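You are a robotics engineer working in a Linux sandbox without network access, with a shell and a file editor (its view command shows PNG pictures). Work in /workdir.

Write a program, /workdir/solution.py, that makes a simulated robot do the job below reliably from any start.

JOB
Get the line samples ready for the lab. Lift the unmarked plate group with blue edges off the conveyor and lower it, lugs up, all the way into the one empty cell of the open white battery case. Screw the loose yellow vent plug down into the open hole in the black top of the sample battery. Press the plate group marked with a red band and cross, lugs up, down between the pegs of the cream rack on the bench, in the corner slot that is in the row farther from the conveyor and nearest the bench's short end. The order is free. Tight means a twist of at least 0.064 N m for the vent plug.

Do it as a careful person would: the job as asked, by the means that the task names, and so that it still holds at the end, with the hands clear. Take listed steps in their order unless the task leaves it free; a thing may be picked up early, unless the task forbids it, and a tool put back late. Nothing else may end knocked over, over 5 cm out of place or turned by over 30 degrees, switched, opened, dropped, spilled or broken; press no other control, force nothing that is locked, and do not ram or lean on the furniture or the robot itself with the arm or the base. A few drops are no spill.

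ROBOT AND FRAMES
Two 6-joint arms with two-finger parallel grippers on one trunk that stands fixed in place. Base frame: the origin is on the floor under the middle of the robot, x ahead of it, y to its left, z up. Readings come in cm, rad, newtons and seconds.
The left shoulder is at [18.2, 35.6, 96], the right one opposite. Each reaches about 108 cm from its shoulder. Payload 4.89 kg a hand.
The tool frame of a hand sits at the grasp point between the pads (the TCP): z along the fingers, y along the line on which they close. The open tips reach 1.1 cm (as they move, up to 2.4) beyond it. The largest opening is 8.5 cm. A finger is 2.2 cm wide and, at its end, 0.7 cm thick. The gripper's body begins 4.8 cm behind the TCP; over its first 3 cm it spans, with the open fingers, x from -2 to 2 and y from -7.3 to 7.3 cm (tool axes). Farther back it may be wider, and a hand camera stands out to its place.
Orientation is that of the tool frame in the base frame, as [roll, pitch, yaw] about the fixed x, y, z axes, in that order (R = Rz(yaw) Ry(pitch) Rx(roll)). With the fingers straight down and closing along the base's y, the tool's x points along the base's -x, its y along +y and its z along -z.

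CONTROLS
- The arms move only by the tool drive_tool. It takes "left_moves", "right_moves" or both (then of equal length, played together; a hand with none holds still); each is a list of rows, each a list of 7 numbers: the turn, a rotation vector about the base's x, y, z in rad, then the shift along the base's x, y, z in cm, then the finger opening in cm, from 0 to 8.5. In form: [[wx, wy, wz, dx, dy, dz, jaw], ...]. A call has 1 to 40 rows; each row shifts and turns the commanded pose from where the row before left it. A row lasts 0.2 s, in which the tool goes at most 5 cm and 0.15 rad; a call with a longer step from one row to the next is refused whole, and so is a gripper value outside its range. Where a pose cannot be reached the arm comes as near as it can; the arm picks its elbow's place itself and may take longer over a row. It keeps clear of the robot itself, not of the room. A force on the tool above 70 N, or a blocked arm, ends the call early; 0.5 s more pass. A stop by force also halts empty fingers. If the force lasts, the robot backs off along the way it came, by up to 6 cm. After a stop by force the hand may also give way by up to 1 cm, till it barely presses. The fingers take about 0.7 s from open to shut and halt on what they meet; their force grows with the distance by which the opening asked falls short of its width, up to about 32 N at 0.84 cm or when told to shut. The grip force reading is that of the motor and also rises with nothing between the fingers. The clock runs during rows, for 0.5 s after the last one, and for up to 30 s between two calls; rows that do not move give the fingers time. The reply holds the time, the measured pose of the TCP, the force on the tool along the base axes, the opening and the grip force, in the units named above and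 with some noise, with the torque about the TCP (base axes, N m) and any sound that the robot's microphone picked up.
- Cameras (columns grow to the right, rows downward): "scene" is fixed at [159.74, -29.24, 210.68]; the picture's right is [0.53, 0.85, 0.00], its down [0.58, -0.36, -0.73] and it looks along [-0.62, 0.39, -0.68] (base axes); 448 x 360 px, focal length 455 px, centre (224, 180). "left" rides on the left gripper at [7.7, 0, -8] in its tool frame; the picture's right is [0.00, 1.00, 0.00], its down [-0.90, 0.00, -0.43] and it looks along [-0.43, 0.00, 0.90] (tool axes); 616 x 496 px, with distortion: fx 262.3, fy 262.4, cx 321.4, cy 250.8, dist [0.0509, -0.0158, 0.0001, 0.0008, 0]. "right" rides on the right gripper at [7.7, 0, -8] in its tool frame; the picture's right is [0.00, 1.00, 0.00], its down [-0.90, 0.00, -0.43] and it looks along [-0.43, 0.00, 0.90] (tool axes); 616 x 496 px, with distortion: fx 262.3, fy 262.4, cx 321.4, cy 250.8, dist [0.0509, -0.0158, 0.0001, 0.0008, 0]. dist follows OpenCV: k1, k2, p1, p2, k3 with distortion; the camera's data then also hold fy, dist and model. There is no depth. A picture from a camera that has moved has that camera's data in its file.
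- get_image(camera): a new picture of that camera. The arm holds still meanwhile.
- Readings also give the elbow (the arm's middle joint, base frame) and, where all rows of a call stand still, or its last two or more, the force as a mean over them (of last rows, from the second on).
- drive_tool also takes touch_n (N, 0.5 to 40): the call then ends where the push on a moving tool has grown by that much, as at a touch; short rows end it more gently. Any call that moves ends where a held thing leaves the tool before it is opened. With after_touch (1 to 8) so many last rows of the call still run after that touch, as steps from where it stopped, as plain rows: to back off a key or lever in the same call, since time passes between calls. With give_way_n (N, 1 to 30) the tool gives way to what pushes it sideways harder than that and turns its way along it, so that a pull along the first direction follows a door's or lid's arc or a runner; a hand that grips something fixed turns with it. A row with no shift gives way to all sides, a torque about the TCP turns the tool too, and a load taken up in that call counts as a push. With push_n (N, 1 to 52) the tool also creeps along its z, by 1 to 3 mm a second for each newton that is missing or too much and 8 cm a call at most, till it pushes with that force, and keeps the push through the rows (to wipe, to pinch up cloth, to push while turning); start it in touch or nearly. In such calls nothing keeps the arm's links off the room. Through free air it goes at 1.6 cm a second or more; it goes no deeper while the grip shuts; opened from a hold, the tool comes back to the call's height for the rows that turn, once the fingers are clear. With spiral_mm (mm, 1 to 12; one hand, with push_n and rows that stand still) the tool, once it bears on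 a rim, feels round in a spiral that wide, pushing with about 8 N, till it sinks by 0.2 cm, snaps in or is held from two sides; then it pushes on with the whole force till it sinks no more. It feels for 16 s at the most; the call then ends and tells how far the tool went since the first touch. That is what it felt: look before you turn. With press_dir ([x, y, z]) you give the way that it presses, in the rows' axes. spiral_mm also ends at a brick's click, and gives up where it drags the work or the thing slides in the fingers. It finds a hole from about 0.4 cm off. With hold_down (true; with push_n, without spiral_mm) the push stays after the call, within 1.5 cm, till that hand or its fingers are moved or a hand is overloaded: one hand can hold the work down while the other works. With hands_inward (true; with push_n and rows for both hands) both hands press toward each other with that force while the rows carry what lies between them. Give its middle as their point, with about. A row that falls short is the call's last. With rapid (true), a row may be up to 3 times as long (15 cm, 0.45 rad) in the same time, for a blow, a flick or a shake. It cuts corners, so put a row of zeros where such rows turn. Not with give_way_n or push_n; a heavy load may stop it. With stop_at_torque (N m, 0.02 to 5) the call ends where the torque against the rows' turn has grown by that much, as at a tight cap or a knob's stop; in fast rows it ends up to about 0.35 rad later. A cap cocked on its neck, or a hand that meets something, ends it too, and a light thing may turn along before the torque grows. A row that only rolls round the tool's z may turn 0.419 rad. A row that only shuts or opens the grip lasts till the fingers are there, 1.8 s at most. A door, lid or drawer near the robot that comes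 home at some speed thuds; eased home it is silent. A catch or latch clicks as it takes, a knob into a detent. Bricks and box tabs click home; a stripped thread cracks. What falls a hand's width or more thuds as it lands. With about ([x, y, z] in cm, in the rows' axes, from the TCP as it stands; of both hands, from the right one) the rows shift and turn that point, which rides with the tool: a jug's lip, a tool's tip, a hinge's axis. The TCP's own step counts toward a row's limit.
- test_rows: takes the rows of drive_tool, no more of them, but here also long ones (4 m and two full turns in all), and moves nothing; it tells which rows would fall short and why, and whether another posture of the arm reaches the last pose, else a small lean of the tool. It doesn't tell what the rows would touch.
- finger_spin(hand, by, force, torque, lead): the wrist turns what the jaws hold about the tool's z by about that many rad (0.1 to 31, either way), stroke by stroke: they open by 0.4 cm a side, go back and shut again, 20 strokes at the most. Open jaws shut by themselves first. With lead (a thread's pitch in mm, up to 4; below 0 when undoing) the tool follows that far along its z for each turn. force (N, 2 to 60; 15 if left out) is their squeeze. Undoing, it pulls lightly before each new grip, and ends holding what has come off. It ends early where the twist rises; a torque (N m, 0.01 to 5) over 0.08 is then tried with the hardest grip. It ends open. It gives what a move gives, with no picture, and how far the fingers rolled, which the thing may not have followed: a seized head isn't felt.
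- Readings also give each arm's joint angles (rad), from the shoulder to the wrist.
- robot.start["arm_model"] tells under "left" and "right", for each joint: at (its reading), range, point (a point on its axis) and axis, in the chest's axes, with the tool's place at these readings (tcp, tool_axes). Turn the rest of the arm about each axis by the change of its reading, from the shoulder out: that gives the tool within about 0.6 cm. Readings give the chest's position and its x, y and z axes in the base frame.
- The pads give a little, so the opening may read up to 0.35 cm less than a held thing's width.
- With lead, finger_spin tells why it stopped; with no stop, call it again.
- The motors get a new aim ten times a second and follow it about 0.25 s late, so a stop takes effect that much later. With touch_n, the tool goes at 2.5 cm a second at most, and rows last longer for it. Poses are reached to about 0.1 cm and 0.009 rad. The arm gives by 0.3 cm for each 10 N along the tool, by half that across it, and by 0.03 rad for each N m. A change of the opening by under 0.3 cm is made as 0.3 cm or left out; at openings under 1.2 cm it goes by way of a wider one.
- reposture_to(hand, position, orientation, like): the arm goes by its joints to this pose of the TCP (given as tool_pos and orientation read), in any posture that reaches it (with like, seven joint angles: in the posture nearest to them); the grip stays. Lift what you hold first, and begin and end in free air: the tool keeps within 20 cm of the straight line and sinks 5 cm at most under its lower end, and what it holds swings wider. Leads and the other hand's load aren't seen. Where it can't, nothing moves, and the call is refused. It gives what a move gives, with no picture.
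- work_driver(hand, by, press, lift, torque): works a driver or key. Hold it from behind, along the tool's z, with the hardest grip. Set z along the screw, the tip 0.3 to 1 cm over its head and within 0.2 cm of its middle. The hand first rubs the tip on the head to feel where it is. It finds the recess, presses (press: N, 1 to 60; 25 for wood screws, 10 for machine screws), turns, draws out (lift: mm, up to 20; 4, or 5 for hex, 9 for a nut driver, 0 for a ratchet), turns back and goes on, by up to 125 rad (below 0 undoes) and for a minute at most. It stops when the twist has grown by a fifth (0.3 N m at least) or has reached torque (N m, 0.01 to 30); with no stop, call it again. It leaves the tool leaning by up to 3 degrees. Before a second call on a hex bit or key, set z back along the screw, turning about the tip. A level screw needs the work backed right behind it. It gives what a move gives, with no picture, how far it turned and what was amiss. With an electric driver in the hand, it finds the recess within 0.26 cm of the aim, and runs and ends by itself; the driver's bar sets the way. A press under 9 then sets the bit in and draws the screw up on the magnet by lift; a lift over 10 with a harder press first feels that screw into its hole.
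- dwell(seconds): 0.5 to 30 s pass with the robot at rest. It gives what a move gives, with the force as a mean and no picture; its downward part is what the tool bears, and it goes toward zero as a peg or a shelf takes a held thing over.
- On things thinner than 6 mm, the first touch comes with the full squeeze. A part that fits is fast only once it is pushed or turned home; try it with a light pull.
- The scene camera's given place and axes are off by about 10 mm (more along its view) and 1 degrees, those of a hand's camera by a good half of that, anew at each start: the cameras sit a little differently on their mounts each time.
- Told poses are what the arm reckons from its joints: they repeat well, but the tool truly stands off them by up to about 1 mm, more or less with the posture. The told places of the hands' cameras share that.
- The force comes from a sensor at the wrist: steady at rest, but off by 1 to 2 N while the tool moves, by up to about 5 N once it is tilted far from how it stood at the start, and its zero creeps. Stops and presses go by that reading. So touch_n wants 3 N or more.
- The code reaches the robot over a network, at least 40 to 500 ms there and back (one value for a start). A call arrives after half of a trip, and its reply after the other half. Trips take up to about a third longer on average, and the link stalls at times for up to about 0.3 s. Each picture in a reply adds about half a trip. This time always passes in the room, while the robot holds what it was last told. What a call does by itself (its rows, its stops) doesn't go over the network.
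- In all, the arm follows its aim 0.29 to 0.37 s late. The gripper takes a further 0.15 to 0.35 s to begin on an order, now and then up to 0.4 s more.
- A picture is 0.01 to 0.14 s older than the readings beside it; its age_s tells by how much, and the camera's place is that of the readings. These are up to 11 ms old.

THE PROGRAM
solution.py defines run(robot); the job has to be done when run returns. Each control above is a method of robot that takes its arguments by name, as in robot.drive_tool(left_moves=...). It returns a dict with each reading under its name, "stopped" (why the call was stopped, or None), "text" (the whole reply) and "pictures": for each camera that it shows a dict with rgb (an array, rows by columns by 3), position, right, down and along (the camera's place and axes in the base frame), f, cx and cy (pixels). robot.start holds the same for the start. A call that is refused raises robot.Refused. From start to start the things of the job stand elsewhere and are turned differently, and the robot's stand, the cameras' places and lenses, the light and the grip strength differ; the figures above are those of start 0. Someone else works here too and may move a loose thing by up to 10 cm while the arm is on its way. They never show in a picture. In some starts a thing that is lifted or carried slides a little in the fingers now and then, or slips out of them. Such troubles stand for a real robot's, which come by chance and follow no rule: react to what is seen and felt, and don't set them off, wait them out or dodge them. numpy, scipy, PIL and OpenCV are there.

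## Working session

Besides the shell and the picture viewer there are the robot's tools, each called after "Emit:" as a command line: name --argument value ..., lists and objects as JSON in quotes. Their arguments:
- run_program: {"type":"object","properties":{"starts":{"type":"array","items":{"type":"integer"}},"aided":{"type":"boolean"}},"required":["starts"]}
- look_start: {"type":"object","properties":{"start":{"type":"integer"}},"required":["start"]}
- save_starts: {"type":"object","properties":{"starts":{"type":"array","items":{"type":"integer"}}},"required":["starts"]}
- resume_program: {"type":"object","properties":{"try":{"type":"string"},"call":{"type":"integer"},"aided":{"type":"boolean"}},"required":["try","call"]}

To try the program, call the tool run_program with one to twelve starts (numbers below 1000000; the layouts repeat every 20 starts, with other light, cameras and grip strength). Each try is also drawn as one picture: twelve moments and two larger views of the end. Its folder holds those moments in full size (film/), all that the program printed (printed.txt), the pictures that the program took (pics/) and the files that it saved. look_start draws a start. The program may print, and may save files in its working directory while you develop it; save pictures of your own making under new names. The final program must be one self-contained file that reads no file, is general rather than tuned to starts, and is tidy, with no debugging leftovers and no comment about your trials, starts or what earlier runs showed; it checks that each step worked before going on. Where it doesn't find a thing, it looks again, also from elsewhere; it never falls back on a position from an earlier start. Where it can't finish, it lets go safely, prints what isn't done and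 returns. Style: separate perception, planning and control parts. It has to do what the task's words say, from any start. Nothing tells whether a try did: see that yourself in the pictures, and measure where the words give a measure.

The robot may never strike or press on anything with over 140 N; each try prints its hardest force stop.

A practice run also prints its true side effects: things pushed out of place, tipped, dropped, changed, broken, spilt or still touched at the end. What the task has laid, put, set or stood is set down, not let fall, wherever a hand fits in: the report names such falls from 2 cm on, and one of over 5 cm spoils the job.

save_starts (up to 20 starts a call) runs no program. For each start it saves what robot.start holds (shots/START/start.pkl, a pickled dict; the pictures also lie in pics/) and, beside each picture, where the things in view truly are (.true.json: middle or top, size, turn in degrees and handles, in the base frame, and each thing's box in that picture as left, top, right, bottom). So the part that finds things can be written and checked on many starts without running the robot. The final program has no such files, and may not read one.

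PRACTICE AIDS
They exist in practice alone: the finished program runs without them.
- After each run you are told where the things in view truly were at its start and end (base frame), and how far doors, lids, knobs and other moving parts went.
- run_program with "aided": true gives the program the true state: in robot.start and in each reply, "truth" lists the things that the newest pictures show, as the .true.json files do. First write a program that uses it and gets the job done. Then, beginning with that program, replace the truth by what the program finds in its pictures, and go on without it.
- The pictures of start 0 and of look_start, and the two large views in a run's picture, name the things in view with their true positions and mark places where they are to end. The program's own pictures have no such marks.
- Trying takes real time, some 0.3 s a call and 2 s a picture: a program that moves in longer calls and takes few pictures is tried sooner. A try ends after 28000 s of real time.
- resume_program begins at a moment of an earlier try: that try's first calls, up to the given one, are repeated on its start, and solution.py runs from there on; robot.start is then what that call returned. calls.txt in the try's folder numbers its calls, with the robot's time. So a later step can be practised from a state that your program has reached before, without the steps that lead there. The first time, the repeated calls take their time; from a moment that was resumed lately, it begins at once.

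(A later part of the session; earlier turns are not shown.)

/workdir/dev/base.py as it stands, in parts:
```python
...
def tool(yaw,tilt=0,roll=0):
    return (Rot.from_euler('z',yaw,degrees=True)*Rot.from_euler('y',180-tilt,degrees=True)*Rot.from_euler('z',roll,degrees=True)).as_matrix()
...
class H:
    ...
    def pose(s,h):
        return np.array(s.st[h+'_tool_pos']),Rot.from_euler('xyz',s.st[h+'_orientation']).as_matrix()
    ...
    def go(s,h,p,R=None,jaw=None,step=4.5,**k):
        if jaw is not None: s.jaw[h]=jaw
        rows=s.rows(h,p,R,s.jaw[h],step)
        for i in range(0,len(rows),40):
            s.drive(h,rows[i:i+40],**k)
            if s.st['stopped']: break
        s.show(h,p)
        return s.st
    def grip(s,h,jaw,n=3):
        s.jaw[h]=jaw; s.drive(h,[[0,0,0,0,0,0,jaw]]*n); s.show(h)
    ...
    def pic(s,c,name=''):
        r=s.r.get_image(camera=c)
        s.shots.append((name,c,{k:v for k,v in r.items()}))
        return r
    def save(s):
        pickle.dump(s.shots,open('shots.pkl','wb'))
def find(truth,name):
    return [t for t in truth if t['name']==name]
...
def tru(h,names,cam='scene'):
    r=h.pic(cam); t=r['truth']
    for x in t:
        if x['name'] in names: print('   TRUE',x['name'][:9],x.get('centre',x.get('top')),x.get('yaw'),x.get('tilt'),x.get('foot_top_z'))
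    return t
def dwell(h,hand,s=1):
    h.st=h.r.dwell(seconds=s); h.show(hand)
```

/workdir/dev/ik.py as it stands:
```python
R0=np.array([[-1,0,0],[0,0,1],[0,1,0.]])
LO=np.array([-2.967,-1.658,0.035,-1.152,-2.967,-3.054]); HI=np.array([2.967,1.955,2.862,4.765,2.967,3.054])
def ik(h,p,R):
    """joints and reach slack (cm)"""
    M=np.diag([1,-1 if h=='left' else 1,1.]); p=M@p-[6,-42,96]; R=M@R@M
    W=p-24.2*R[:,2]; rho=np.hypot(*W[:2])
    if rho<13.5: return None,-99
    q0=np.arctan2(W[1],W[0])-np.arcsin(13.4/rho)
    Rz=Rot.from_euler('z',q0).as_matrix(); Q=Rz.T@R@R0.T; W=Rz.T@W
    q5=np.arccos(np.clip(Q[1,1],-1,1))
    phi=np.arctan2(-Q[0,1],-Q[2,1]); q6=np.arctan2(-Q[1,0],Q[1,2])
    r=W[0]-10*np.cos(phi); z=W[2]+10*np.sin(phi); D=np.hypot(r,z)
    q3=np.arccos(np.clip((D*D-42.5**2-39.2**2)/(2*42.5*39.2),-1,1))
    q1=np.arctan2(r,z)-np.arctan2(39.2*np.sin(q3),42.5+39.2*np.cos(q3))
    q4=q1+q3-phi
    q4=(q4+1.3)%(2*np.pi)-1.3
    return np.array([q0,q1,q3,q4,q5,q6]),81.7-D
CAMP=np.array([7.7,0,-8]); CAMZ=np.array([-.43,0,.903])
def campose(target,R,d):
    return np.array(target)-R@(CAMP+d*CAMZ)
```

Emit:
run_program --starts '[0,1]' --aided true

```text
start 0: the program ran to its end; ended at 37 s after 23 calls; force stops 0; side effects: group reject is still touched; picture: runs/005_start0/film.png
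truly, at the start (base frame, cm): plate group middle [107.5, 61.2, 99.5], turned 45.0 degrees; dry sample battery middle [80.9, -18.7, 99.6], turned 54.0 degrees; red-crossed plate group middle [42.5, 4.3, 97.5], turned 45.0 degrees; fourth rack slot top [82.7, 5.7, 90.8], turned 45.0 degrees; vent plug middle [70.4, -13.8, 108.2], turned 54.0 degrees; vent plug middle [74.1, -16.5, 108.2], turned 54.0 degrees; white plate group middle [60.7, 12.6, 97.9], turned 135.0 degrees; vent plug middle [62.9, 2.1, 90.8], turned 45.0 degrees; vent plug middle [77.8, -19.1, 108.2], turned 54.0 degrees; white plate group middle [63.9, 15.8, 97.9], turned 135.0 degrees
truly, at the end (base frame, cm): plate group middle [107.5, 61.2, 99.5], turned 45.0 degrees; dry sample battery middle [80.9, -18.7, 99.6], turned 54.0 degrees; red-crossed plate group middle [42.7, 4.5, 100.5], turned 45.0 degrees; fourth rack slot top [82.7, 5.7, 90.8], turned 45.0 degrees; white plate group middle [60.7, 12.6, 97.9], turned 135.0 degrees; white plate group middle [63.9, 15.8, 97.9], turned 135.0 degrees; vent plug middle [62.9, 2.1, 90.8], turned 45.0 degrees; white plate group middle [67.1, 19.0, 97.9], turned 135.0 degrees; empty battery case middle [68.7, 20.6, 98.0], turned 135.0 degrees; vent plug middle [70.4, -13.8, 108.2], turned 54.0 degrees; white plate group middle [73.5, 25.4, 97.9], turned 135.0 degrees; vent plug middle [74.1, -16.5, 108.2], turned 54.0 degrees; white plate group middle [76.7, 28.6, 97.9], turned 135.0 degrees; vent plug middle [77.8, -19.1, 108.2], turned 54.0 degrees
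truly, parts that move: top bench drawer slides from 0 (shut) to 380 (open) mm: 0 at the start, 0 to 0 on the way, 0 at the end
2 r [42.52, 4.32, 115.06]  F [0.4, 0.3, 1.1] T [-0.05, 0.06, 0.02] g 8.53 0.0 
3 r [42.46, 4.17, 102.4]  F [0.4, -1.1, -0.3] T [0.15, 0.06, 0.0] g 8.53 0.1 
6 r [42.46, 4.2, 102.43]  F [1.9, 0.2, 0.0] T [-0.01, 0.12, -0.03] g 3.82 31.6 
7 r [42.53, 4.36, 102.44] err[ 0.03  0.06 -0.36] F [1.3, -0.7, -7.9] T [0.07, 0.0, -0.07] g 3.82 31.7 
8 r [42.49, 4.24, 103.52] err[-0.01 -0.06  0.32] F [0.5, -0.3, -11.0] T [0.04, 0.09, -0.01] g 3.82 31.5 
9 r [42.46, 4.34, 104.02]  F [1.1, -0.5, -12.6] T [0.06, 0.15, -0.02] g 3.82 31.7 
10 r [42.49, 4.32, 106.06]  F [1.0, 0.0, -12.1] T [-0.01, 0.16, -0.01] g 3.82 31.5 
12 r [42.49, 4.32, 106.03]  F [1.0, -0.2, -12.0] T [0.02, 0.16, -0.01] g 3.82 31.8 
   TRUE red-cross [42.6, 4.4, 101.1] 45.0 0 [93.6, 108.7]
18 r [42.49, 4.32, 106.04]  F [1.0, -0.1, -12.0] T [-0.01, 0.15, -0.01] g 3.82 31.7 
   TRUE red-cross [42.6, 4.4, 101.1] 45.0 0 [93.6, 108.7]
21 r [42.5, 4.3, 102.46] err[0.   0.   0.46] F [1.2, 0.5, -11.1] T [-0.09, 0.19, 0.0] g 3.82 31.0 stopped in row 9 (right hand): the force on the tool changed by as much as was asked; the commanded pose now lies on the row's line, as far along as the tool got
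23 r [42.51, 4.26, 102.48]  F [0.8, -0.5, 0.6] T [0.07, 0.12, 0.0] g 8.5 0.1 
24 r [42.54, 4.35, 114.99]  F [0.2, -0.4, 0.0] T [0.05, 0.03, -0.01] g 8.5 0.1 
--lug
27 r [45.6, 7.5, 111.95]  F [0.9, -0.3, 0.9] T [0.06, 0.11, 0.0] g 3.49 0.1 
29 r [45.65, 7.41, 105.93]  F [1.4, -0.2, -0.3] T [0.03, 0.19, 0.0] g 3.49 0.1 
31 r [45.68, 7.42, 105.96]  F [3.3, 1.4, 0.1] T [0.02, 0.12, 0.05] g 1.19 31.8 
33 r [45.65, 7.39, 106.0] err[-0.03 -0.03 -0.36] F [0.8, -0.7, -9.1] T [0.05, 0.13, 0.02] g 1.19 31.6 
34 r [45.71, 7.4, 106.73]  F [1.0, -0.3, -12.6] T [0.39, -0.22, 0.0] g 1.19 32.1 
35 r [45.7, 7.49, 107.81] err[0.02 0.07 0.35] F [1.6, 0.4, -12.6] T [0.33, -0.18, 0.01] g 1.19 31.6 
37 r [45.67, 7.4, 109.04]  F [0.5, 0.1, -12.4] T [0.36, -0.3, 0.0] g 1.19 32.3 
   TRUE red-cross [42.7, 4.5, 100.5] 45.0 2 [92.8, 108.2]

start 1: the program ran to its end; ended at 35 s after 23 calls; force stops 0; side effects: group reject is still touched; picture: runs/005_start1/film.png
truly, at the start (base frame, cm): plate group middle [107.5, 54.1, 99.5], turned 45.0 degrees; dry sample battery middle [70.9, -23.1, 99.6], turned 89.0 degrees; red-crossed plate group middle [43.6, -1.7, 97.5], turned 45.0 degrees; fourth rack slot top [82.7, -1.4, 90.8], turned 45.0 degrees; vent plug middle [59.5, -25.1, 108.2], turned 89.0 degrees; vent plug middle [64.1, -25.2, 108.2], turned 89.0 degrees; vent plug middle [68.6, -25.3, 108.2], turned 89.0 degrees; vent plug middle [73.2, -25.4, 108.2], turned 89.0 degrees; vent plug middle [77.7, -25.5, 108.2], turned 89.0 degrees; vent plug middle [62.9, -5.0, 90.8], turned 45.0 degrees; white plate group middle [61.7, 6.6, 97.9], turned 135.0 degrees; white plate group middle [64.9, 9.8, 97.9], turned 135.0 degrees
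truly, at the end (base frame, cm): plate group middle [107.5, 54.1, 99.5], turned 45.0 degrees; dry sample battery middle [70.9, -23.1, 99.6], turned 89.0 degrees; red-crossed plate group middle [45.1, -0.3, 98.9], turned 45.0 degrees; fourth rack slot top [82.7, -1.4, 90.8], turned 45.0 degrees; white plate group middle [61.7, 6.6, 97.9], turned 135.0 degrees; white plate group middle [64.9, 9.8, 97.9], turned 135.0 degrees; vent plug middle [62.9, -5.0, 90.8], turned 45.0 degrees; white plate group middle [68.1, 13.0, 97.9], turned 135.0 degrees; empty battery case middle [69.7, 14.6, 98.0], turned 135.0 degrees; vent plug middle [59.5, -25.1, 108.2], turned 89.0 degrees; vent plug middle [64.1, -25.2, 108.2], turned 89.0 degrees; vent plug middle [68.6, -25.3, 108.2], turned 89.0 degrees; white plate group middle [74.5, 19.3, 97.9], turned 135.0 degrees; vent plug middle [73.2, -25.4, 108.2], turned 89.0 degrees; white plate group middle [77.7, 22.5, 97.9], turned 135.0 degrees; vent plug middle [77.7, -25.5, 108.2], turned 89.0 degrees
truly, parts that move: top bench drawer slides from 0 (shut) to 380 (open) mm: 0 at the start, 0 to 0 on the way, 0 at the end
2 r [43.59, -1.72, 115.01]  F [0.9, -0.6, 0.9] T [0.08, 0.13, 0.01] g 8.52 0.1 
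3 r [43.59, -1.7, 102.52]  F [0.3, 0.2, 0.2] T [-0.04, 0.05, 0.02] g 8.52 0.0 
6 r [43.57, -1.68, 102.54]  F [-0.3, 0.0, 1.4] T [-0.14, 0.18, -0.03] g 3.8 23.7 
6 r [43.57, -1.68, 102.54] err[-0.03  0.02 -0.26] F [1.0, 0.5, -5.3] T [0.1, -0.1, 0.02] g 3.8 23.4 
7 r [43.68, -1.72, 103.0] err[ 0.08 -0.02 -0.2 ] F [0.1, 0.1, -11.6] T [-0.01, 0.01, 0.01] g 3.8 23.9 
9 r [43.59, -1.7, 104.39] err[-0.01  0.    0.39] F [-0.6, -0.5, -12.4] T [0.05, -0.07, -0.02] g 3.8 23.7 
10 r [43.57, -1.67, 105.96]  F [0.5, -0.1, -11.9] T [0.0, 0.07, -0.01] g 3.8 24.1 
12 r [43.59, -1.69, 105.99]  F [0.8, -0.2, -11.9] T [0.02, 0.1, -0.02] g 3.8 23.3 
   TRUE red-cross [43.6, -1.7, 101.0] 45.0 0 [93.5, 108.6]
17 r [43.59, -1.69, 105.99]  F [0.5, -0.1, -12.0] T [0.0, 0.06, -0.02] g 3.8 24.5 
   TRUE red-cross [43.6, -1.7, 101.0] 45.0 0 [93.5, 108.6]
20 r [43.56, -1.66, 102.55] err[-0.04  0.04  0.55] F [0.4, -0.2, -11.6] T [0.03, 0.0, 0.04] g 3.8 23.5 stopped in row 8 (right hand): the force on the tool changed by as much as was asked; the commanded pose now lies on the row's line, as far along as the tool got
22 r [43.57, -1.64, 102.52]  F [0.2, -0.8, 0.6] T [0.11, 0.01, 0.01] g 8.52 0.0 
23 r [43.61, -1.71, 114.99]  F [1.0, 0.1, 0.1] T [-0.03, 0.15, 0.0] g 8.52 0.0 
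--lug
26 r [46.71, 1.43, 111.97]  F [0.5, -0.4, 0.6] T [0.04, 0.05, 0.01] g 3.56 0.1 
28 r [46.72, 1.37, 105.86]  F [0.5, -0.2, 0.3] T [0.03, 0.05, 0.02] g 3.56 0.2 
30 r [46.67, 1.35, 105.93]  F [0.0, -1.3, 1.3] T [0.05, 0.13, 0.03] g 1.2 24.0 
31 r [46.68, 1.38, 105.94] err[ 0.01  0.03 -0.39] F [0.1, -1.5, -9.1] T [0.06, 0.07, 0.01] g 1.2 23.9 
32 r [46.77, 1.39, 107.17] err[0.1  0.04 0.44] F [0.9, 0.6, -11.0] T [0.2, -0.14, -0.03] g 1.32 23.9 
33 r [46.63, 1.34, 107.34]  F [1.1, -0.5, -11.2] T [0.28, -0.11, 0.0] g 1.36 23.9 
35 r [46.69, 1.28, 108.99]  F [0.2, 0.0, -9.8] T [0.11, -0.05, -0.01] g 1.36 24.3 
   TRUE red-cross [45.1, -0.3, 98.9] 45.0 15 [90.0, 107.7]
```

```bash
cd /workdir; cat > dev/e4.py <<'E'
def run(robot):
    h=H(robot)
    def shot(hand,p,R,name):
        q,sl=ik(hand,np.array(p,float),R); print(name,q,'%.1f'%sl)
        h.go(hand,p,R); h.pic(hand,name)
    p,_=h.pose('left'); h.go('left',[40,50,130],tool(0,0))
    shot('right',[50,-20,130],tool(0,0),'r0')
    shot('right',[48,-12,126],tool(60,-20),'r1')
    shot('right',[62,-8,122],tool(45,0),'r2')
    shot('right',[72,-25,122],tool(0,10),'r3')
    shot('right',[66,-32,124],tool(-60,15),'r4')
    shot('right',[55,-18,122],tool(-70,-15),'r5')
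    h.go('right',[40,-40,130],tool(0,0))
    shot('left',[55,28,128],tool(0,0),'l0')
    shot('left',[62,22,122],tool(-60,-10),'l1')
    shot('left',[55,15,124],tool(-110,-15),'l2')
    shot('left',[68,30,122],tool(-20,10),'l3')
    shot('left',[66,36,122],tool(50,0),'l4')
    shot('left',[84,48,120],tool(30,30),'l5')
    h.save()
E
cat dev/base.py dev/ik.py dev/e4.py > solution.py
```

```text
(no output)
```

Emit:
run_program --starts '[5,12,15]' --aided true

```text
start 5: the program ran to its end; ended at 38 s after 26 calls; force stops 0; side effects: none; picture: runs/006_start5/film.png
truly, at the start (base frame, cm): plate group middle [107.5, 54.1, 99.5], turned 45.0 degrees; dry sample battery middle [94.6, -35.5, 99.6], turned 54.0 degrees; red-crossed plate group middle [49.1, 3.9, 97.5], turned 45.0 degrees; fourth rack slot top [82.7, -1.4, 90.8], turned 45.0 degrees
truly, at the end (base frame, cm): plate group middle [107.5, 54.1, 99.5], turned 45.0 degrees; dry sample battery middle [94.6, -35.5, 99.6], turned 54.0 degrees; red-crossed plate group middle [49.1, 3.9, 97.5], turned 45.0 degrees; fourth rack slot top [82.7, -1.4, 90.8], turned 45.0 degrees; white plate group middle [83.3, 28.1, 97.9], turned 135.0 degrees; white plate group middle [80.1, 24.9, 97.9], turned 135.0 degrees; tamper foot middle [77.6, 83.0, 110.5], slid to -0.0 (shut 0.0, open 2.8); empty battery case middle [75.3, 20.1, 98.0], turned 135.0 degrees; slat belt middle [89.0, 72.5, 91.6], slid to -0.0 (shut 0.0, open 52.0); white plate group middle [73.7, 18.5, 97.9], turned 135.0 degrees; white plate group middle [70.5, 15.3, 97.9], turned 135.0 degrees
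truly, parts that move: tamper foot slides from 0 (shut) to 28 (open) mm: -0 at the start, -0 to -0 on the way, -0 at the end; slat belt slides from 0 (shut) to 520 (open) mm: -0 at the start, -0 to -0 on the way, -0 at the end
2 l [39.93, 49.97, 130.05]  F [-0.1, -0.6, 0.2] T [0.08, -0.02, 0.0] g 8.51 0.0 
r0 [0.19 0.03 1.12 1.16 1.57 0.19] 12.6
4 r [50.05, -19.99, 129.99]  F [0.2, 0.0, 0.2] T [0.0, 0.05, 0.0] g 8.51 0.1 
r1 [ 0.45  0.28  0.9   0.89  1.76 -0.57] 8.1
7 r [47.96, -12.0, 125.95]  F [-0.3, -0.6, -0.1] T [0.11, -0.05, 0.0] g 8.51 0.1 
r2 [ 0.34  0.4   0.89  1.29  1.57 -0.45] 7.9
9 r [61.95, -8.0, 122.03]  F [0.2, -0.3, -0.2] T [0.04, 0.01, 0.01] g 8.51 0.0 
r3 [0.06 0.35 1.01 1.54 1.58 0.06] 10.3
12 r [72.07, -25.0, 121.97]  F [0.2, 0.5, 0.6] T [-0.1, 0.04, -0.01] g 8.51 0.0 
r4 [0.04 0.22 1.13 1.47 1.8  1.07] 12.7
14 r [65.9, -32.04, 124.05]  F [0.3, 0.7, 0.2] T [-0.08, 0.06, -0.04] g 8.51 0.1 
r5 [0.09 0.1  1.27 1.3  1.32 1.3 ] 16.0
16 r [55.03, -17.96, 121.9]  F [1.2, -0.3, -0.7] T [0.06, 0.16, 0.04] g 8.51 0.1 
20 r [40.0, -39.95, 130.04]  F [0.3, -0.1, -0.1] T [0.01, 0.05, 0.0] g 8.51 0.0 
l0 [0.01 0.06 1.15 1.21 1.57 0.01] 13.2
22 l [54.9, 28.0, 128.03]  F [-0.2, -0.1, 0.0] T [-0.01, -0.02, 0.0] g 8.51 0.0 
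l1 [ 0.17  0.33  0.97  1.18  1.7  -0.87] 9.4
25 l [62.08, 22.03, 122.1]  F [0.0, -0.1, 0.2] T [0.02, 0.03, 0.0] g 8.51 0.0 
l2 [ 0.38  0.18  1.14  1.32  1.83 -1.54] 12.9
27 l [54.98, 15.05, 123.92]  F [0.2, 0.0, -0.2] T [0.02, 0.07, 0.02] g 8.51 0.0 
l3 [-0.05  0.21  1.19  1.56  1.5  -0.39] 13.9
31 l [68.04, 29.95, 122.03]  F [0.3, -0.3, 0.1] T [0.04, 0.06, -0.01] g 8.51 0.0 
l4 [-0.12  0.25  1.08  1.34  1.57  0.75] 11.7
34 l [66.02, 36.09, 122.02]  F [0.1, -0.9, -0.1] T [0.12, 0.03, 0.0] g 8.51 0.1 
l5 [-0.2   0.44  1.08  2.03  1.73  0.28] 11.6
37 l [84.03, 47.94, 120.1]  F [-0.1, 0.0, -0.2] T [0.02, 0.03, 0.01] g 8.51 0.0

start 12: the program ran to its end; ended at 33 s after 26 calls; force stops 0; side effects: none; picture: runs/006_start12/film.png
truly, at the start (base frame, cm): plate group middle [111.0, 50.6, 99.5], turned 45.0 degrees; dry sample battery middle [81.5, -40.0, 99.6], turned 45.0 degrees; red-crossed plate group middle [46.2, -6.1, 97.5], turned 45.0 degrees; fourth rack slot top [86.3, -5.0, 90.8], turned 45.0 degrees; white plate group middle [64.4, 2.2, 97.9], turned 135.0 degrees; white plate group middle [67.6, 5.4, 97.9], turned 135.0 degrees; white plate group middle [70.8, 8.6, 97.9], turned 135.0 degrees; empty battery case middle [72.4, 10.2, 98.0], turned 135.0 degrees
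truly, at the end (base frame, cm): plate group middle [111.0, 50.6, 99.5], turned 45.0 degrees; dry sample battery middle [81.5, -40.0, 99.6], turned 45.0 degrees; red-crossed plate group middle [46.2, -6.1, 97.5], turned 45.0 degrees; fourth rack slot top [86.3, -5.0, 90.8], turned 45.0 degrees; tamper foot middle [81.1, 79.5, 110.5], slid to -0.0 (shut 0.0, open 2.8); slat belt middle [92.6, 68.9, 91.6], slid to -0.0 (shut 0.0, open 52.0); white plate group middle [80.4, 18.2, 97.9], turned 135.0 degrees; vent plug middle [71.8, -33.6, 108.2], turned 45.0 degrees; white plate group middle [77.2, 15.0, 97.9], turned 135.0 degrees; vent plug middle [75.0, -36.8, 108.2], turned 45.0 degrees; vent plug middle [78.3, -40.0, 108.2], turned 45.0 degrees
truly, parts that move: tamper foot slides from 0 (shut) to 28 (open) mm: -0 at the start, -0 to -0 on the way, -0 at the end; slat belt slides from 0 (shut) to 520 (open) mm: -0 at the start, -0 to -0 on the way, -0 at the end
3 l [39.97, 50.03, 129.99]  F [-0.2, -1.5, -0.1] T [0.25, -0.05, -0.02] g 8.53 0.0 
r0 [0.19 0.03 1.12 1.16 1.57 0.19] 12.6
4 r [50.01, -20.01, 130.0]  F [-0.1, -0.2, 0.4] T [0.01, -0.01, -0.02] g 8.53 0.0 
r1 [ 0.45  0.28  0.9   0.89  1.76 -0.57] 8.1
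7 r [48.01, -11.96, 126.0]  F [-0.4, -0.6, 1.2] T [0.12, -0.06, -0.02] g 8.53 0.1 
r2 [ 0.34  0.4   0.89  1.29  1.57 -0.45] 7.9
9 r [62.02, -8.05, 122.02]  F [-0.5, -0.4, 0.5] T [0.06, -0.07, 0.0] g 8.53 0.0 
r3 [0.06 0.35 1.01 1.54 1.58 0.06] 10.3
11 r [71.99, -24.94, 122.0]  F [-0.6, 0.5, 0.5] T [-0.05, -0.04, 0.01] g 8.53 0.1 
r4 [0.04 0.22 1.13 1.47 1.8  1.07] 12.7
13 r [65.99, -32.0, 123.96]  F [-0.2, 0.3, 1.3] T [0.01, 0.03, 0.01] g 8.53 0.0 
r5 [0.09 0.1  1.27 1.3  1.32 1.3 ] 16.0
15 r [54.99, -17.99, 122.02]  F [0.7, -0.9, -0.3] T [0.16, 0.12, -0.01] g 8.53 0.0 
18 r [39.92, -39.95, 130.04]  F [-0.1, 0.2, 0.2] T [-0.01, 0.03, 0.0] g 8.53 0.1 
l0 [0.01 0.06 1.15 1.21 1.57 0.01] 13.2
20 l [54.94, 27.92, 127.99]  F [0.0, 0.0, 0.2] T [0.01, -0.02, -0.01] g 8.53 0.0 
l1 [ 0.17  0.33  0.97  1.18  1.7  -0.87] 9.4
22 l [62.0, 22.05, 122.02]  F [-0.8, -0.7, 0.5] T [0.09, -0.09, -0.04] g 8.53 0.0 
l2 [ 0.38  0.18  1.14  1.32  1.83 -1.54] 12.9
24 l [55.03, 15.01, 123.97]  F [0.5, 0.1, 0.0] T [-0.02, 0.07, -0.03] g 8.53 0.0 
l3 [-0.05  0.21  1.19  1.56  1.5  -0.39] 13.9
28 l [67.96, 29.95, 122.08]  F [0.1, -0.6, 0.3] T [0.11, -0.02, 0.02] g 8.53 0.0 
l4 [-0.12  0.25  1.08  1.34  1.57  0.75] 11.7
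30 l [65.97, 36.01, 121.94]  F [-0.4, -1.1, -0.1] T [0.19, -0.09, 0.01] g 8.53 0.1 
l5 [-0.2   0.44  1.08  2.03  1.73  0.28] 11.6
32 l [84.0, 48.06, 119.95]  F [1.3, -1.3, 0.7] T [0.17, 0.16, 0.06] g 8.53 0.1

start 15: the program ran to its end; ended at 46 s after 26 calls; force stops 0; side effects: none; picture: runs/006_start15/film.png
truly, at the start (base frame, cm): plate group middle [107.5, 54.1, 99.5], turned 45.0 degrees; dry sample battery middle [71.1, -24.3, 99.6], turned 156.0 degrees; red-crossed plate group middle [42.2, -3.0, 97.5], turned 45.0 degrees; fourth rack slot top [82.7, -1.4, 90.8], turned 45.0 degrees; vent plug middle [70.3, -31.5, 108.2], turned 156.0 degrees; vent plug middle [68.5, -35.6, 108.2], turned 156.0 degrees; vent plug middle [72.2, -27.3, 108.2], turned 156.0 degrees; vent plug middle [74.1, -23.2, 108.2], turned 156.0 degrees; vent plug middle [75.9, -19.0, 108.2], turned 156.0 degrees; vent plug middle [62.9, -5.0, 90.8], turned 45.0 degrees; white plate group middle [60.4, 5.2, 97.9], turned 135.0 degrees; white plate group middle [63.6, 8.4, 97.9], turned 135.0 degrees
truly, at the end (base frame, cm): plate group middle [107.5, 54.1, 99.5], turned 45.0 degrees; dry sample battery middle [71.1, -24.3, 99.6], turned 156.0 degrees; red-crossed plate group middle [42.2, -3.0, 97.5], turned 45.0 degrees; fourth rack slot top [82.7, -1.4, 90.8], turned 45.0 degrees; white plate group middle [76.4, 21.2, 97.9], turned 135.0 degrees; vent plug middle [68.5, -35.6, 108.2], turned 156.0 degrees; tamper foot middle [77.6, 83.0, 110.5], slid to -0.0 (shut 0.0, open 2.8); slat belt middle [89.0, 72.5, 91.6], slid to -0.0 (shut 0.0, open 52.0); vent plug middle [70.3, -31.5, 108.2], turned 156.0 degrees; white plate group middle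 [73.2, 18.0, 97.9], turned 135.0 degrees; vent plug middle [72.2, -27.3, 108.2], turned 156.0 degrees; vent plug middle [74.1, -23.2, 108.2], turned 156.0 degrees; empty battery case middle [68.4, 13.2, 98.0], turned 135.0 degrees
truly, parts that move: tamper foot slides from 0 (shut) to 28 (open) mm: -0 at the start, -0 to -0 on the way, -0 at the end; slat belt slides from 0 (shut) to 520 (open) mm: -0 at the start, -0 to -0 on the way, -0 at the end
2 l [39.89, 50.06, 130.07]  F [0.5, 0.6, -0.2] T [-0.1, 0.08, -0.01] g 8.53 0.0 
r0 [0.19 0.03 1.12 1.16 1.57 0.19] 12.6
4 r [50.01, -19.97, 129.93]  F [-0.7, -0.7, -0.1] T [0.09, -0.1, -0.01] g 8.53 0.0 
r1 [ 0.45  0.28  0.9   0.89  1.76 -0.57] 8.1
8 r [48.05, -11.95, 126.04]  F [0.2, -0.5, 0.4] T [0.08, 0.0, -0.01] g 8.53 0.0 
r2 [ 0.34  0.4   0.89  1.29  1.57 -0.45] 7.9
10 r [62.0, -8.04, 122.04]  F [-0.3, -0.5, -0.4] T [0.06, -0.05, -0.01] g 8.53 0.0 
r3 [0.06 0.35 1.01 1.54 1.58 0.06] 10.3
13 r [72.0, -25.09, 122.01]  F [0.1, -0.7, 0.8] T [0.08, 0.03, 0.01] g 8.53 0.0 
r4 [0.04 0.22 1.13 1.47 1.8  1.07] 12.7
17 r [66.02, -31.91, 123.98]  F [-0.7, 0.4, 0.9] T [-0.03, -0.06, 0.0] g 8.53 0.1 
r5 [0.09 0.1  1.27 1.3  1.32 1.3 ] 16.0
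20 r [55.0, -17.97, 121.98]  F [-0.7, -0.4, -0.3] T [0.08, -0.09, -0.04] g 8.53 0.1 
23 r [39.98, -39.99, 130.02]  F [0.1, 0.4, -0.1] T [-0.05, 0.01, -0.02] g 8.53 0.1 
l0 [0.01 0.06 1.15 1.21 1.57 0.01] 13.2
26 l [55.01, 27.92, 127.96]  F [0.8, -0.2, -0.6] T [0.0, 0.11, 0.0] g 8.53 0.0 
l1 [ 0.17  0.33  0.97  1.18  1.7  -0.87] 9.4
30 l [61.99, 22.0, 121.97]  F [-0.7, 1.4, -1.2] T [-0.19, -0.09, 0.0] g 8.53 0.1 
l2 [ 0.38  0.18  1.14  1.32  1.83 -1.54] 12.9
34 l [55.01, 15.05, 124.08]  F [-0.9, 1.5, -0.3] T [-0.19, -0.09, -0.09] g 8.53 0.0 
l3 [-0.05  0.21  1.19  1.56  1.5  -0.39] 13.9
38 l [67.95, 29.99, 122.04]  F [0.5, -0.2, 0.4] T [0.02, 0.06, 0.0] g 8.53 0.0 
l4 [-0.12  0.25  1.08  1.34  1.57  0.75] 11.7
42 l [65.95, 36.1, 121.99]  F [0.5, 0.4, -0.1] T [-0.06, 0.06, -0.02] g 8.53 0.0 
l5 [-0.2   0.44  1.08  2.03  1.73  0.28] 11.6
44 l [84.02, 47.93, 119.98]  F [-0.5, 0.8, 0.0] T [-0.11, -0.06, -0.1] g 8.53 0.1
```

```bash
cd /workdir; sed -i 's/^np.set_printoptions.*/&\n_log=open("log.txt","w") if __name__!="__main__" else None\nif _log:\n    import builtins\n    def print(*a,**k): builtins.print(*a,**k,file=_log,flush=True)/' dev/base.py
cat > dev/cal.py <<'E'
import numpy as np, cv2, pickle, time, itertools
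from scipy.spatial.transform import Rotation as Rot
from scipy.optimize import least_squares
np.set_printoptions(precision=3,suppress=True,linewidth=200)
class View:
    def __init__(s,p,off=0.5):
        s.rgb=np.asarray(p['rgb']); s.R0=Rot.from_matrix(np.array([p['right'],p['down'],p['along']]).T).as_matrix(); s.C0=np.array(p['position'],float)
        s.K=np.array([[p['f'],0,p['cx']-off],[0,p.get('fy',p['f']),p['cy']-off],[0,0,1]]); s.d=np.array(p.get('dist',[0]*5),float); s.set(np.zeros(6))
    def set(s,m): s.R=s.R0@Rot.from_rotvec(m[:3]).as_matrix(); s.C=s.C0+s.R0@m[3:6]
    def norm(s,px):
        n=cv2.undistortPoints(np.asarray(px,float).reshape(-1,1,2),s.K,s.d).reshape(-1,2); return np.c_[n,np.ones(len(n))]
    def rays(s,px): return s.norm(px)@s.R.T
    def proj(s,P):
        q=(np.asarray(P,float)-s.C)@s.R; x=q[...,:2]/q[...,2:]; r2=(x**2).sum(-1,keepdims=True); k1,k2,p1,p2,k3=s.d
        a,b=x[...,:1],x[...,1:]
        x=x*(1+r2*(k1+r2*(k2+r2*k3)))+np.concatenate([2*p1*a*b+p2*(r2+2*a*a),p1*(r2+2*b*b)+2*p2*a*b],-1)
        return x*[s.K[0,0],s.K[1,1]]+s.K[:2,2]
    def onz(s,px,z):
        r=s.rays(px); return s.C+r*((z-s.C[2])/r[:,2])[:,None]
MASK=np.full((496,616),255,np.uint8)
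for poly in ([(0,415),(60,395),(110,375),(150,360),(195,300),(232,300),(232,380),(205,430),(205,445),(430,435),(425,380),(408,300),(445,300),(490,360),(540,385),(616,400),(616,496),(0,496)],):
    cv2.fillPoly(MASK,[np.array(poly)],0)
MASK=cv2.erode(MASK,np.ones((25,25),np.uint8))
def feats(v):
    g=cv2.cvtColor(v.rgb,cv2.COLOR_RGB2GRAY); g=cv2.createCLAHE(2.0,(4,4)).apply(g)
    k,d=cv2.SIFT_create(contrastThreshold=0.015,enable_precise_upscale=True).detectAndCompute(g,MASK)
    d=np.sqrt(d/d.sum(1,keepdims=True))
    v.px=np.array([x.pt for x in k]); v.sz=np.array([x.size for x in k]); v.des=d; v.n=v.norm(v.px)
def epi(a,b,na,nb):
    ra=na@a.R.T; rb=nb@b.R.T; t=b.C-a.C
    ea=np.cross(rb,t)@a.R; eb=np.cross(t,ra)@b.R
    return (eb*nb).sum(1)/np.sqrt((ea[:,:2]**2).sum(1)+(eb[:,:2]**2).sum(1))*262
def match(a,b):
    D=a.des@b.des.T; j=D.argmax(1); i=np.arange(len(j)); best=D[i,j]; mutual=D.argmax(0)[j]==i
    D[i,j]=0; sec=D.max(1)
    ok=mutual&(np.sqrt(2-2*best.clip(max=1))<0.8*np.sqrt(2-2*sec.clip(max=1)))
    i,j=i[ok],j[ok]; ok=np.abs(epi(a,b,a.n[i],b.n[j]))<15
    return i[ok],j[ok]
def calib(vs,verbose=True):
    for v in vs: feats(v); v.set(np.zeros(6))
    prs=[(a,b,*match(a,b)) for a,b in itertools.combinations(vs,2)]
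    if verbose: print([len(v.px) for v in vs],[len(p[2]) for p in prs])
    def res(m):
        for v in vs: v.set(m)
        return np.concatenate([epi(a,b,a.n[i],b.n[j])/np.sqrt(1+((a.sz[i]+b.sz[j])/12)**2) for a,b,i,j in prs]+[0.3*m/[.01,.01,.01,.5,.5,.5]])
    m=np.zeros(6)
    for sc in (3,1,0.3):
        r=least_squares(res,m,loss='cauchy',f_scale=sc,x_scale=[.01]*3+[.5]*3); m=r.x
    e=res(m); cov=np.linalg.inv(r.jac.T@r.jac)*0.3**2
    if verbose: print('m deg',np.degrees(m[:3]),'cm',m[3:],'med',np.median(np.abs(e)).round(2),'inl',(np.abs(e)<.7).sum(),'sd',np.degrees(np.sqrt(np.diag(cov))[:3]),np.sqrt(np.diag(cov))[3:])
    return m
def load(run):
    return pickle.load(open(f'runs/{run}/shots.pkl','rb'))
def tri(vs,pxs):
    A=np.zeros((3,3));b=np.zeros(3)
    for v,p in zip(vs,pxs):
        r=v.rays([p])[0]; r/=np.linalg.norm(r); M=np.eye(3)-np.outer(r,r); A+=M; b+=M@v.C
    return np.linalg.solve(A,b)
if __name__=='__main__':
  for run in ('006_start5','006_start12','006_start15','003_start8'):
    S=load(run)
    for hand in ('right','left'):
        vs=[View(r['pictures'][c]) for n,c,r in S if c==hand]; t=time.time()
        m=calib(vs); print(run,hand,time.time()-t)
        calib(vs[:4],False); print('   first4',np.degrees(calib(vs[:4],False)[:3]-m[:3]),(calib(vs[:4],False)-m)[3:])
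        for v in vs: v.set(m)
        # check on plugs
        pl={tuple(x['centre']) for n,c,r in S for x in r['truth'] if x['name']=='vent plug'}
        errs=[]
        for p in sorted(pl):
            vv=[];pp=[]
            for v in vs:
                x=v.rgb.astype(int); y=((np.minimum(x[...,0],x[...,1])-x[...,2])>60).astype(np.uint8)
                if ((np.array(p)-v.C)@v.R[:,2])<3: continue
                u=v.proj(np.array(p)).round().astype(int)
                if not(15<u[0]<600 and 15<u[1]<480) or not MASK[u[1],u[0]]: continue
                n,lab,st,ce=cv2.connectedComponentsWithStats(y); k=lab[u[1],u[0]]
                if k and st[k,2:4].max()<1.35*262*3.1/np.linalg.norm(p-v.C): vv.append(v);pp.append(ce[k])
            if len(vv)>2: errs.append(tri(vv,pp)-p)
        print('   plug err',np.array(errs).round(2).tolist())
E
python3 dev/cal.py
```

```text
[2343, 2026, 2394, 2534, 2121, 2178] [83, 52, 51, 30, 58, 51, 28, 38, 60, 51, 33, 68, 98, 28, 20]
m deg [ 0.519 -0.309 -0.584] cm [-0.11  -0.109  0.437] med 0.21 inl 640 sd [0.008 0.012 0.016] [0.004 0.009 0.028]
006_start5 right 1.544165849685669
   first4 [ 0.049 -0.065  0.036] [ 0.028  0.083 -0.02 ]
   plug err [[-0.03, 0.12, -0.03]]
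[2235, 1871, 1893, 2002, 1952, 2395] [46, 34, 51, 42, 8, 47, 59, 48, 0, 12, 17, 1, 76, 18, 18]
m deg [-0.34   0.205  0.225] cm [-0.29   0.249 -0.563] med 0.36 inl 342 sd [0.028 0.02  0.029] [0.018 0.034 0.045]
006_start5 left 1.0129737854003906
   first4 [-0.197  0.135 -0.261] [-0.02  -0.237  0.085]
   plug err []
[1485, 1116, 1799, 1674, 1460, 1277] [110, 54, 77, 34, 66, 43, 27, 23, 80, 67, 22, 119, 89, 26, 15]
m deg [-0.152 -0.869  0.035] cm [-0.771  0.137  0.815] med 0.2 inl 731 sd [0.018 0.02  0.017] [0.02  0.017 0.032]
006_start12 right 0.5835821628570557
   first4 [-0.025 -0.039  0.055] [ 0.056  0.067 -0.187]
   plug err [[0.02, 0.05, -0.03]]
[1635, 1140, 1318, 1738, 1453, 2022] [80, 56, 114, 111, 12, 113, 105, 115, 9, 44, 61, 5, 185, 34, 22]
m deg [0.407 0.005 0.056] cm [-0.43   0.14   0.388] med 0.19 inl 907 sd [0.017 0.015 0.021] [0.015 0.022 0.029]
006_start12 left 0.6332721710205078
   first4 [-0.044  0.042 -0.133] [ 0.012 -0.078  0.042]
   plug err []
[1216, 912, 1494, 1511, 1286, 1202] [91, 30, 48, 28, 52, 30, 5, 15, 60, 47, 9, 96, 168, 10, 7]
m deg [-0.077  0.185  0.01 ] cm [-0.3    0.178  0.1  ] med 0.16 inl 614 sd [0.017 0.02  0.018] [0.026 0.017 0.031]
006_start15 right 0.67134690284729
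   first4 [-0.004  0.002 -0.056] [-0.024 -0.082  0.206]
   plug err [[-0.04, 0.09, 0.27], [-0.05, 0.03, 0.09]]
[1923, 1488, 1531, 1893, 1614, 1976] [55, 37, 82, 73, 13, 73, 68, 57, 8, 24, 19, 5, 147, 48, 29]
m deg [-0.104 -0.004 -0.13 ] cm [-0.179 -0.194  0.77 ] med 0.28 inl 551 sd [0.019 0.016 0.024] [0.015 0.022 0.038]
006_start15 left 0.8579545021057129
   first4 [0.014 0.009 0.007] [-0.027  0.034 -0.025]
   plug err []
[1849, 2265, 1748, 1761, 1686, 1858] [5, 2, 10, 20, 10, 2, 13, 4, 8, 6, 4, 1, 3, 4, 6]
m deg [-0.037  0.217 -0.186] cm [ 0.04  -0.241 -0.216] med 0.41 inl 59 sd [0.078 0.036 0.071] [0.021 0.039 0.049]
003_start8 right 0.8112409114837646
   first4 [ 1.121 -0.479 -0.586] [ 0.439  0.758 -0.31 ]
   plug err []
[2537, 2313, 2510, 2408, 2384] [131, 72, 28, 5, 70, 31, 2, 115, 0, 0]
m deg [-0.697 -0.355  0.076] cm [-0.13  -0.662  0.686] med 0.49 inl 273 sd [0.088 0.113 0.075] [0.046 0.093 0.1  ]
003_start8 left 0.9315869808197021
   first4 [ 0.117  0.032 -0.074] [0.056 0.392 0.1  ]
   plug err []
```

```bash
cd /workdir; cat > dev/ortho.py <<'E'
import sys; sys.path.insert(0,'dev')
from cal import *
U=np.array([1,1,0])/2**.5; V=np.array([-1,1,0])/2**.5; Z=np.array([0,0,1.])
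def plane(v,O,A,B,ra,rb,res,grid=1,lab=True):
    a=np.arange(ra[0],ra[1],res); b=np.arange(rb[1],rb[0],-res)
    P=O+a[None,:,None]*A+b[:,None,None]*B
    uv=v.proj(P).astype(np.float32); uv[((P-v.C)@v.R[:,2])<0.35*np.linalg.norm(P-v.C,axis=-1)]=-100
    im=cv2.remap(v.rgb[:,:,::-1].copy(),uv[...,0],uv[...,1],cv2.INTER_CUBIC)
    if grid:
        for x in np.arange(np.ceil(ra[0]/grid)*grid,ra[1],grid):
            for y in np.arange(np.ceil(rb[0]/grid)*grid,rb[1],grid):
                cv2.circle(im,(int(round((x-ra[0])/res)),int(round((rb[1]-y)/res))),1 if (x%5 or y%5) else 2,(0,255,0) if (x%5 or y%5) else (0,0,255),-1)
        for x in np.arange(np.ceil(ra[0]/5)*5,ra[1],5): cv2.putText(im,'%d'%x,(int((x-ra[0])/res),12),0,.4,(0,255,255),1)
        for y in np.arange(np.ceil(rb[0]/5)*5,rb[1],5): cv2.putText(im,'%d'%y,(0,int((rb[1]-y)/res)),0,.4,(0,255,255),1)
    return im
E
cat > dev/t4.py <<'E'
exec(open('dev/ortho.py').read())
S=load('003_start8'); vs=[View(r['pictures'][c]) for n,c,r in S if c=='left']; m=calib(vs)
for v in vs: v.set(m)
c=np.array([100.4,61.2,0])
ims=[plane(vs[3],c+1.9*V,U,Z,(-10,10),(90,109),.035),plane(vs[1],c-3.3*U,V,Z,(-10,10),(90,109),.035),plane(vs[0],c+92*Z,V,U,(-10,10),(-18,1),.035)]
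cv2.imwrite('v/a.png',np.hstack(ims))
E
python3 dev/t4.py
```

```text
[2537, 2313, 2510, 2408, 2384] [131, 72, 28, 5, 70, 31, 2, 115, 0, 0]
m deg [-0.697 -0.355  0.076] cm [-0.13  -0.662  0.686] med 0.49 inl 273 sd [0.088 0.113 0.075] [0.046 0.093 0.1  ]
```

View /workdir/v/a.png

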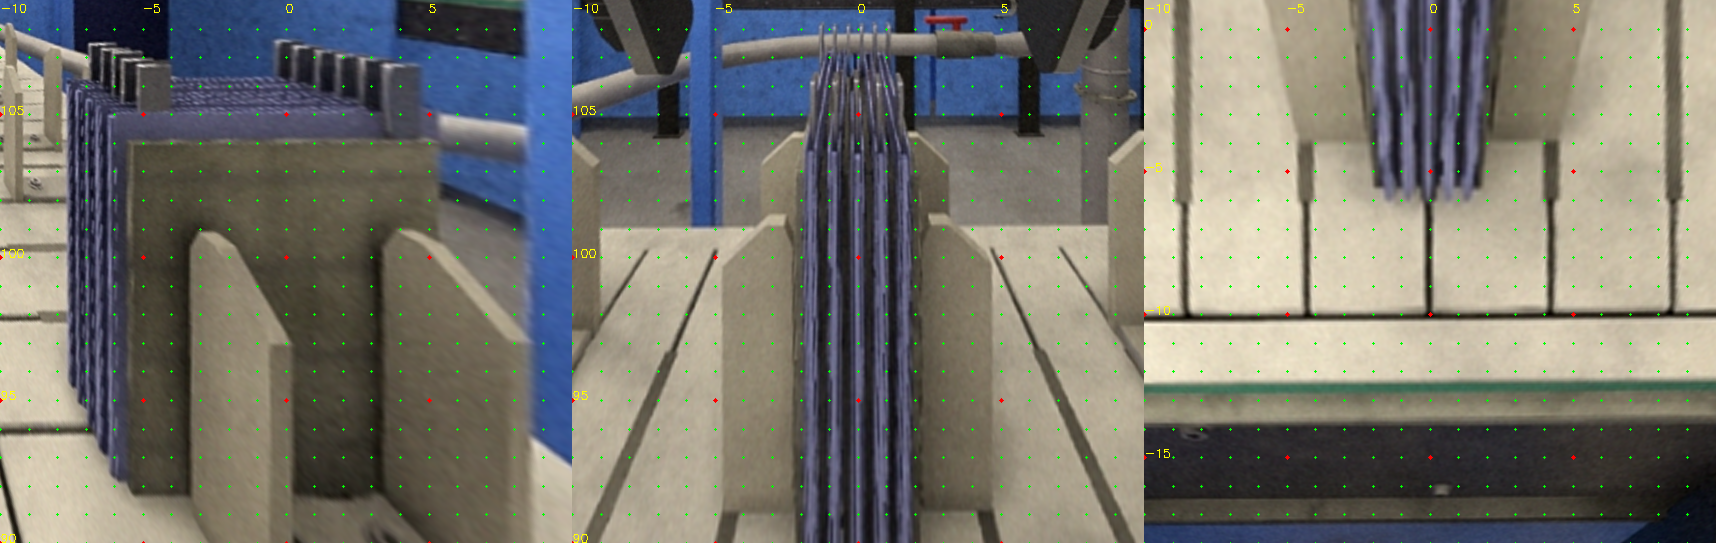

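```bash
cd /workdir; cat > dev/e5.py <<'E'
def run(robot):
    h=H(robot); N=['red-crossed plate group']; r='right'
    red=np.array(find(robot.start['truth'],N[0])[0]['centre'])*[1,1,0]
    h.go(r,red+116*Z,tool(45,0))
    for t,b,dz in ((20,0.2,1.2),(35,0.3,0.5),(45,0.5,0),(45,1.0,0.8),(55,1.0,0),(55,2,0.8)):
        print('---',t,b,dz)
        R=tool(45,t); p=red-b*U+(103.3-dz)*Z
        h.go(r,p-6*R[:,2],R); h.go(r,p,R,step=2); h.grip(r,0,4)
        h.go(r,p+3*Z,R,step=.5); dwell(h,r); tr=tru(h,N,'right')
        h.go(r,p-.1*Z,R,step=.5,touch_n=14); h.grip(r,8.5); h.go(r,p-6*R[:,2],R); tr=tru(h,N,'right')
        red=np.array(find(tr,N[0])[0]['centre'])*[1,1,0]
    h.save()
E
cat dev/base.py dev/ik.py dev/e5.py > solution.py
```

```text
(no output)
```

Emit:
run_program --starts '[16]' --aided true

```text
start 16: the program ran to its end; ended at 92 s after 61 calls; force stops 0; side effects: none; picture: runs/007_start16/film.png
truly, at the start (base frame, cm): plate group middle [107.5, 54.1, 99.5], turned 45.0 degrees; dry sample battery middle [87.4, -33.3, 99.6], turned 39.0 degrees; red-crossed plate group middle [48.5, 3.2, 97.5], turned 45.0 degrees; fourth rack slot top [82.7, -1.4, 90.8], turned 45.0 degrees; vent plug middle [78.5, -25.8, 108.2], turned 39.0 degrees; vent plug middle [62.9, -5.0, 90.8], turned 45.0 degrees; vent plug middle [81.4, -29.4, 108.2], turned 39.0 degrees
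truly, at the end (base frame, cm): plate group middle [107.5, 54.1, 99.5], turned 45.0 degrees; dry sample battery middle [87.4, -33.3, 99.6], turned 39.0 degrees; red-crossed plate group middle [46.6, 0.8, 97.5], turned 45.0 degrees; fourth rack slot top [82.7, -1.4, 90.8], turned 45.0 degrees; vent plug middle [62.9, -5.0, 90.8], turned 45.0 degrees; white plate group middle [66.7, 11.5, 97.9], turned 135.0 degrees; white plate group middle [69.9, 14.7, 97.9], turned 135.0 degrees; white plate group middle [73.1, 17.9, 97.9], turned 135.0 degrees; empty battery case middle [74.7, 19.5, 98.0], turned 135.0 degrees; vent plug middle [78.5, -25.8, 108.2], turned 39.0 degrees; top bench drawer middle [72.2, -14.1, 75.3], slid to 0.0 (shut 0.0, open 38.0)
truly, parts that move: top bench drawer slides from 0 (shut) to 380 (open) mm: 0 at the start, 0 to 0 on the way, 0 at the end
```

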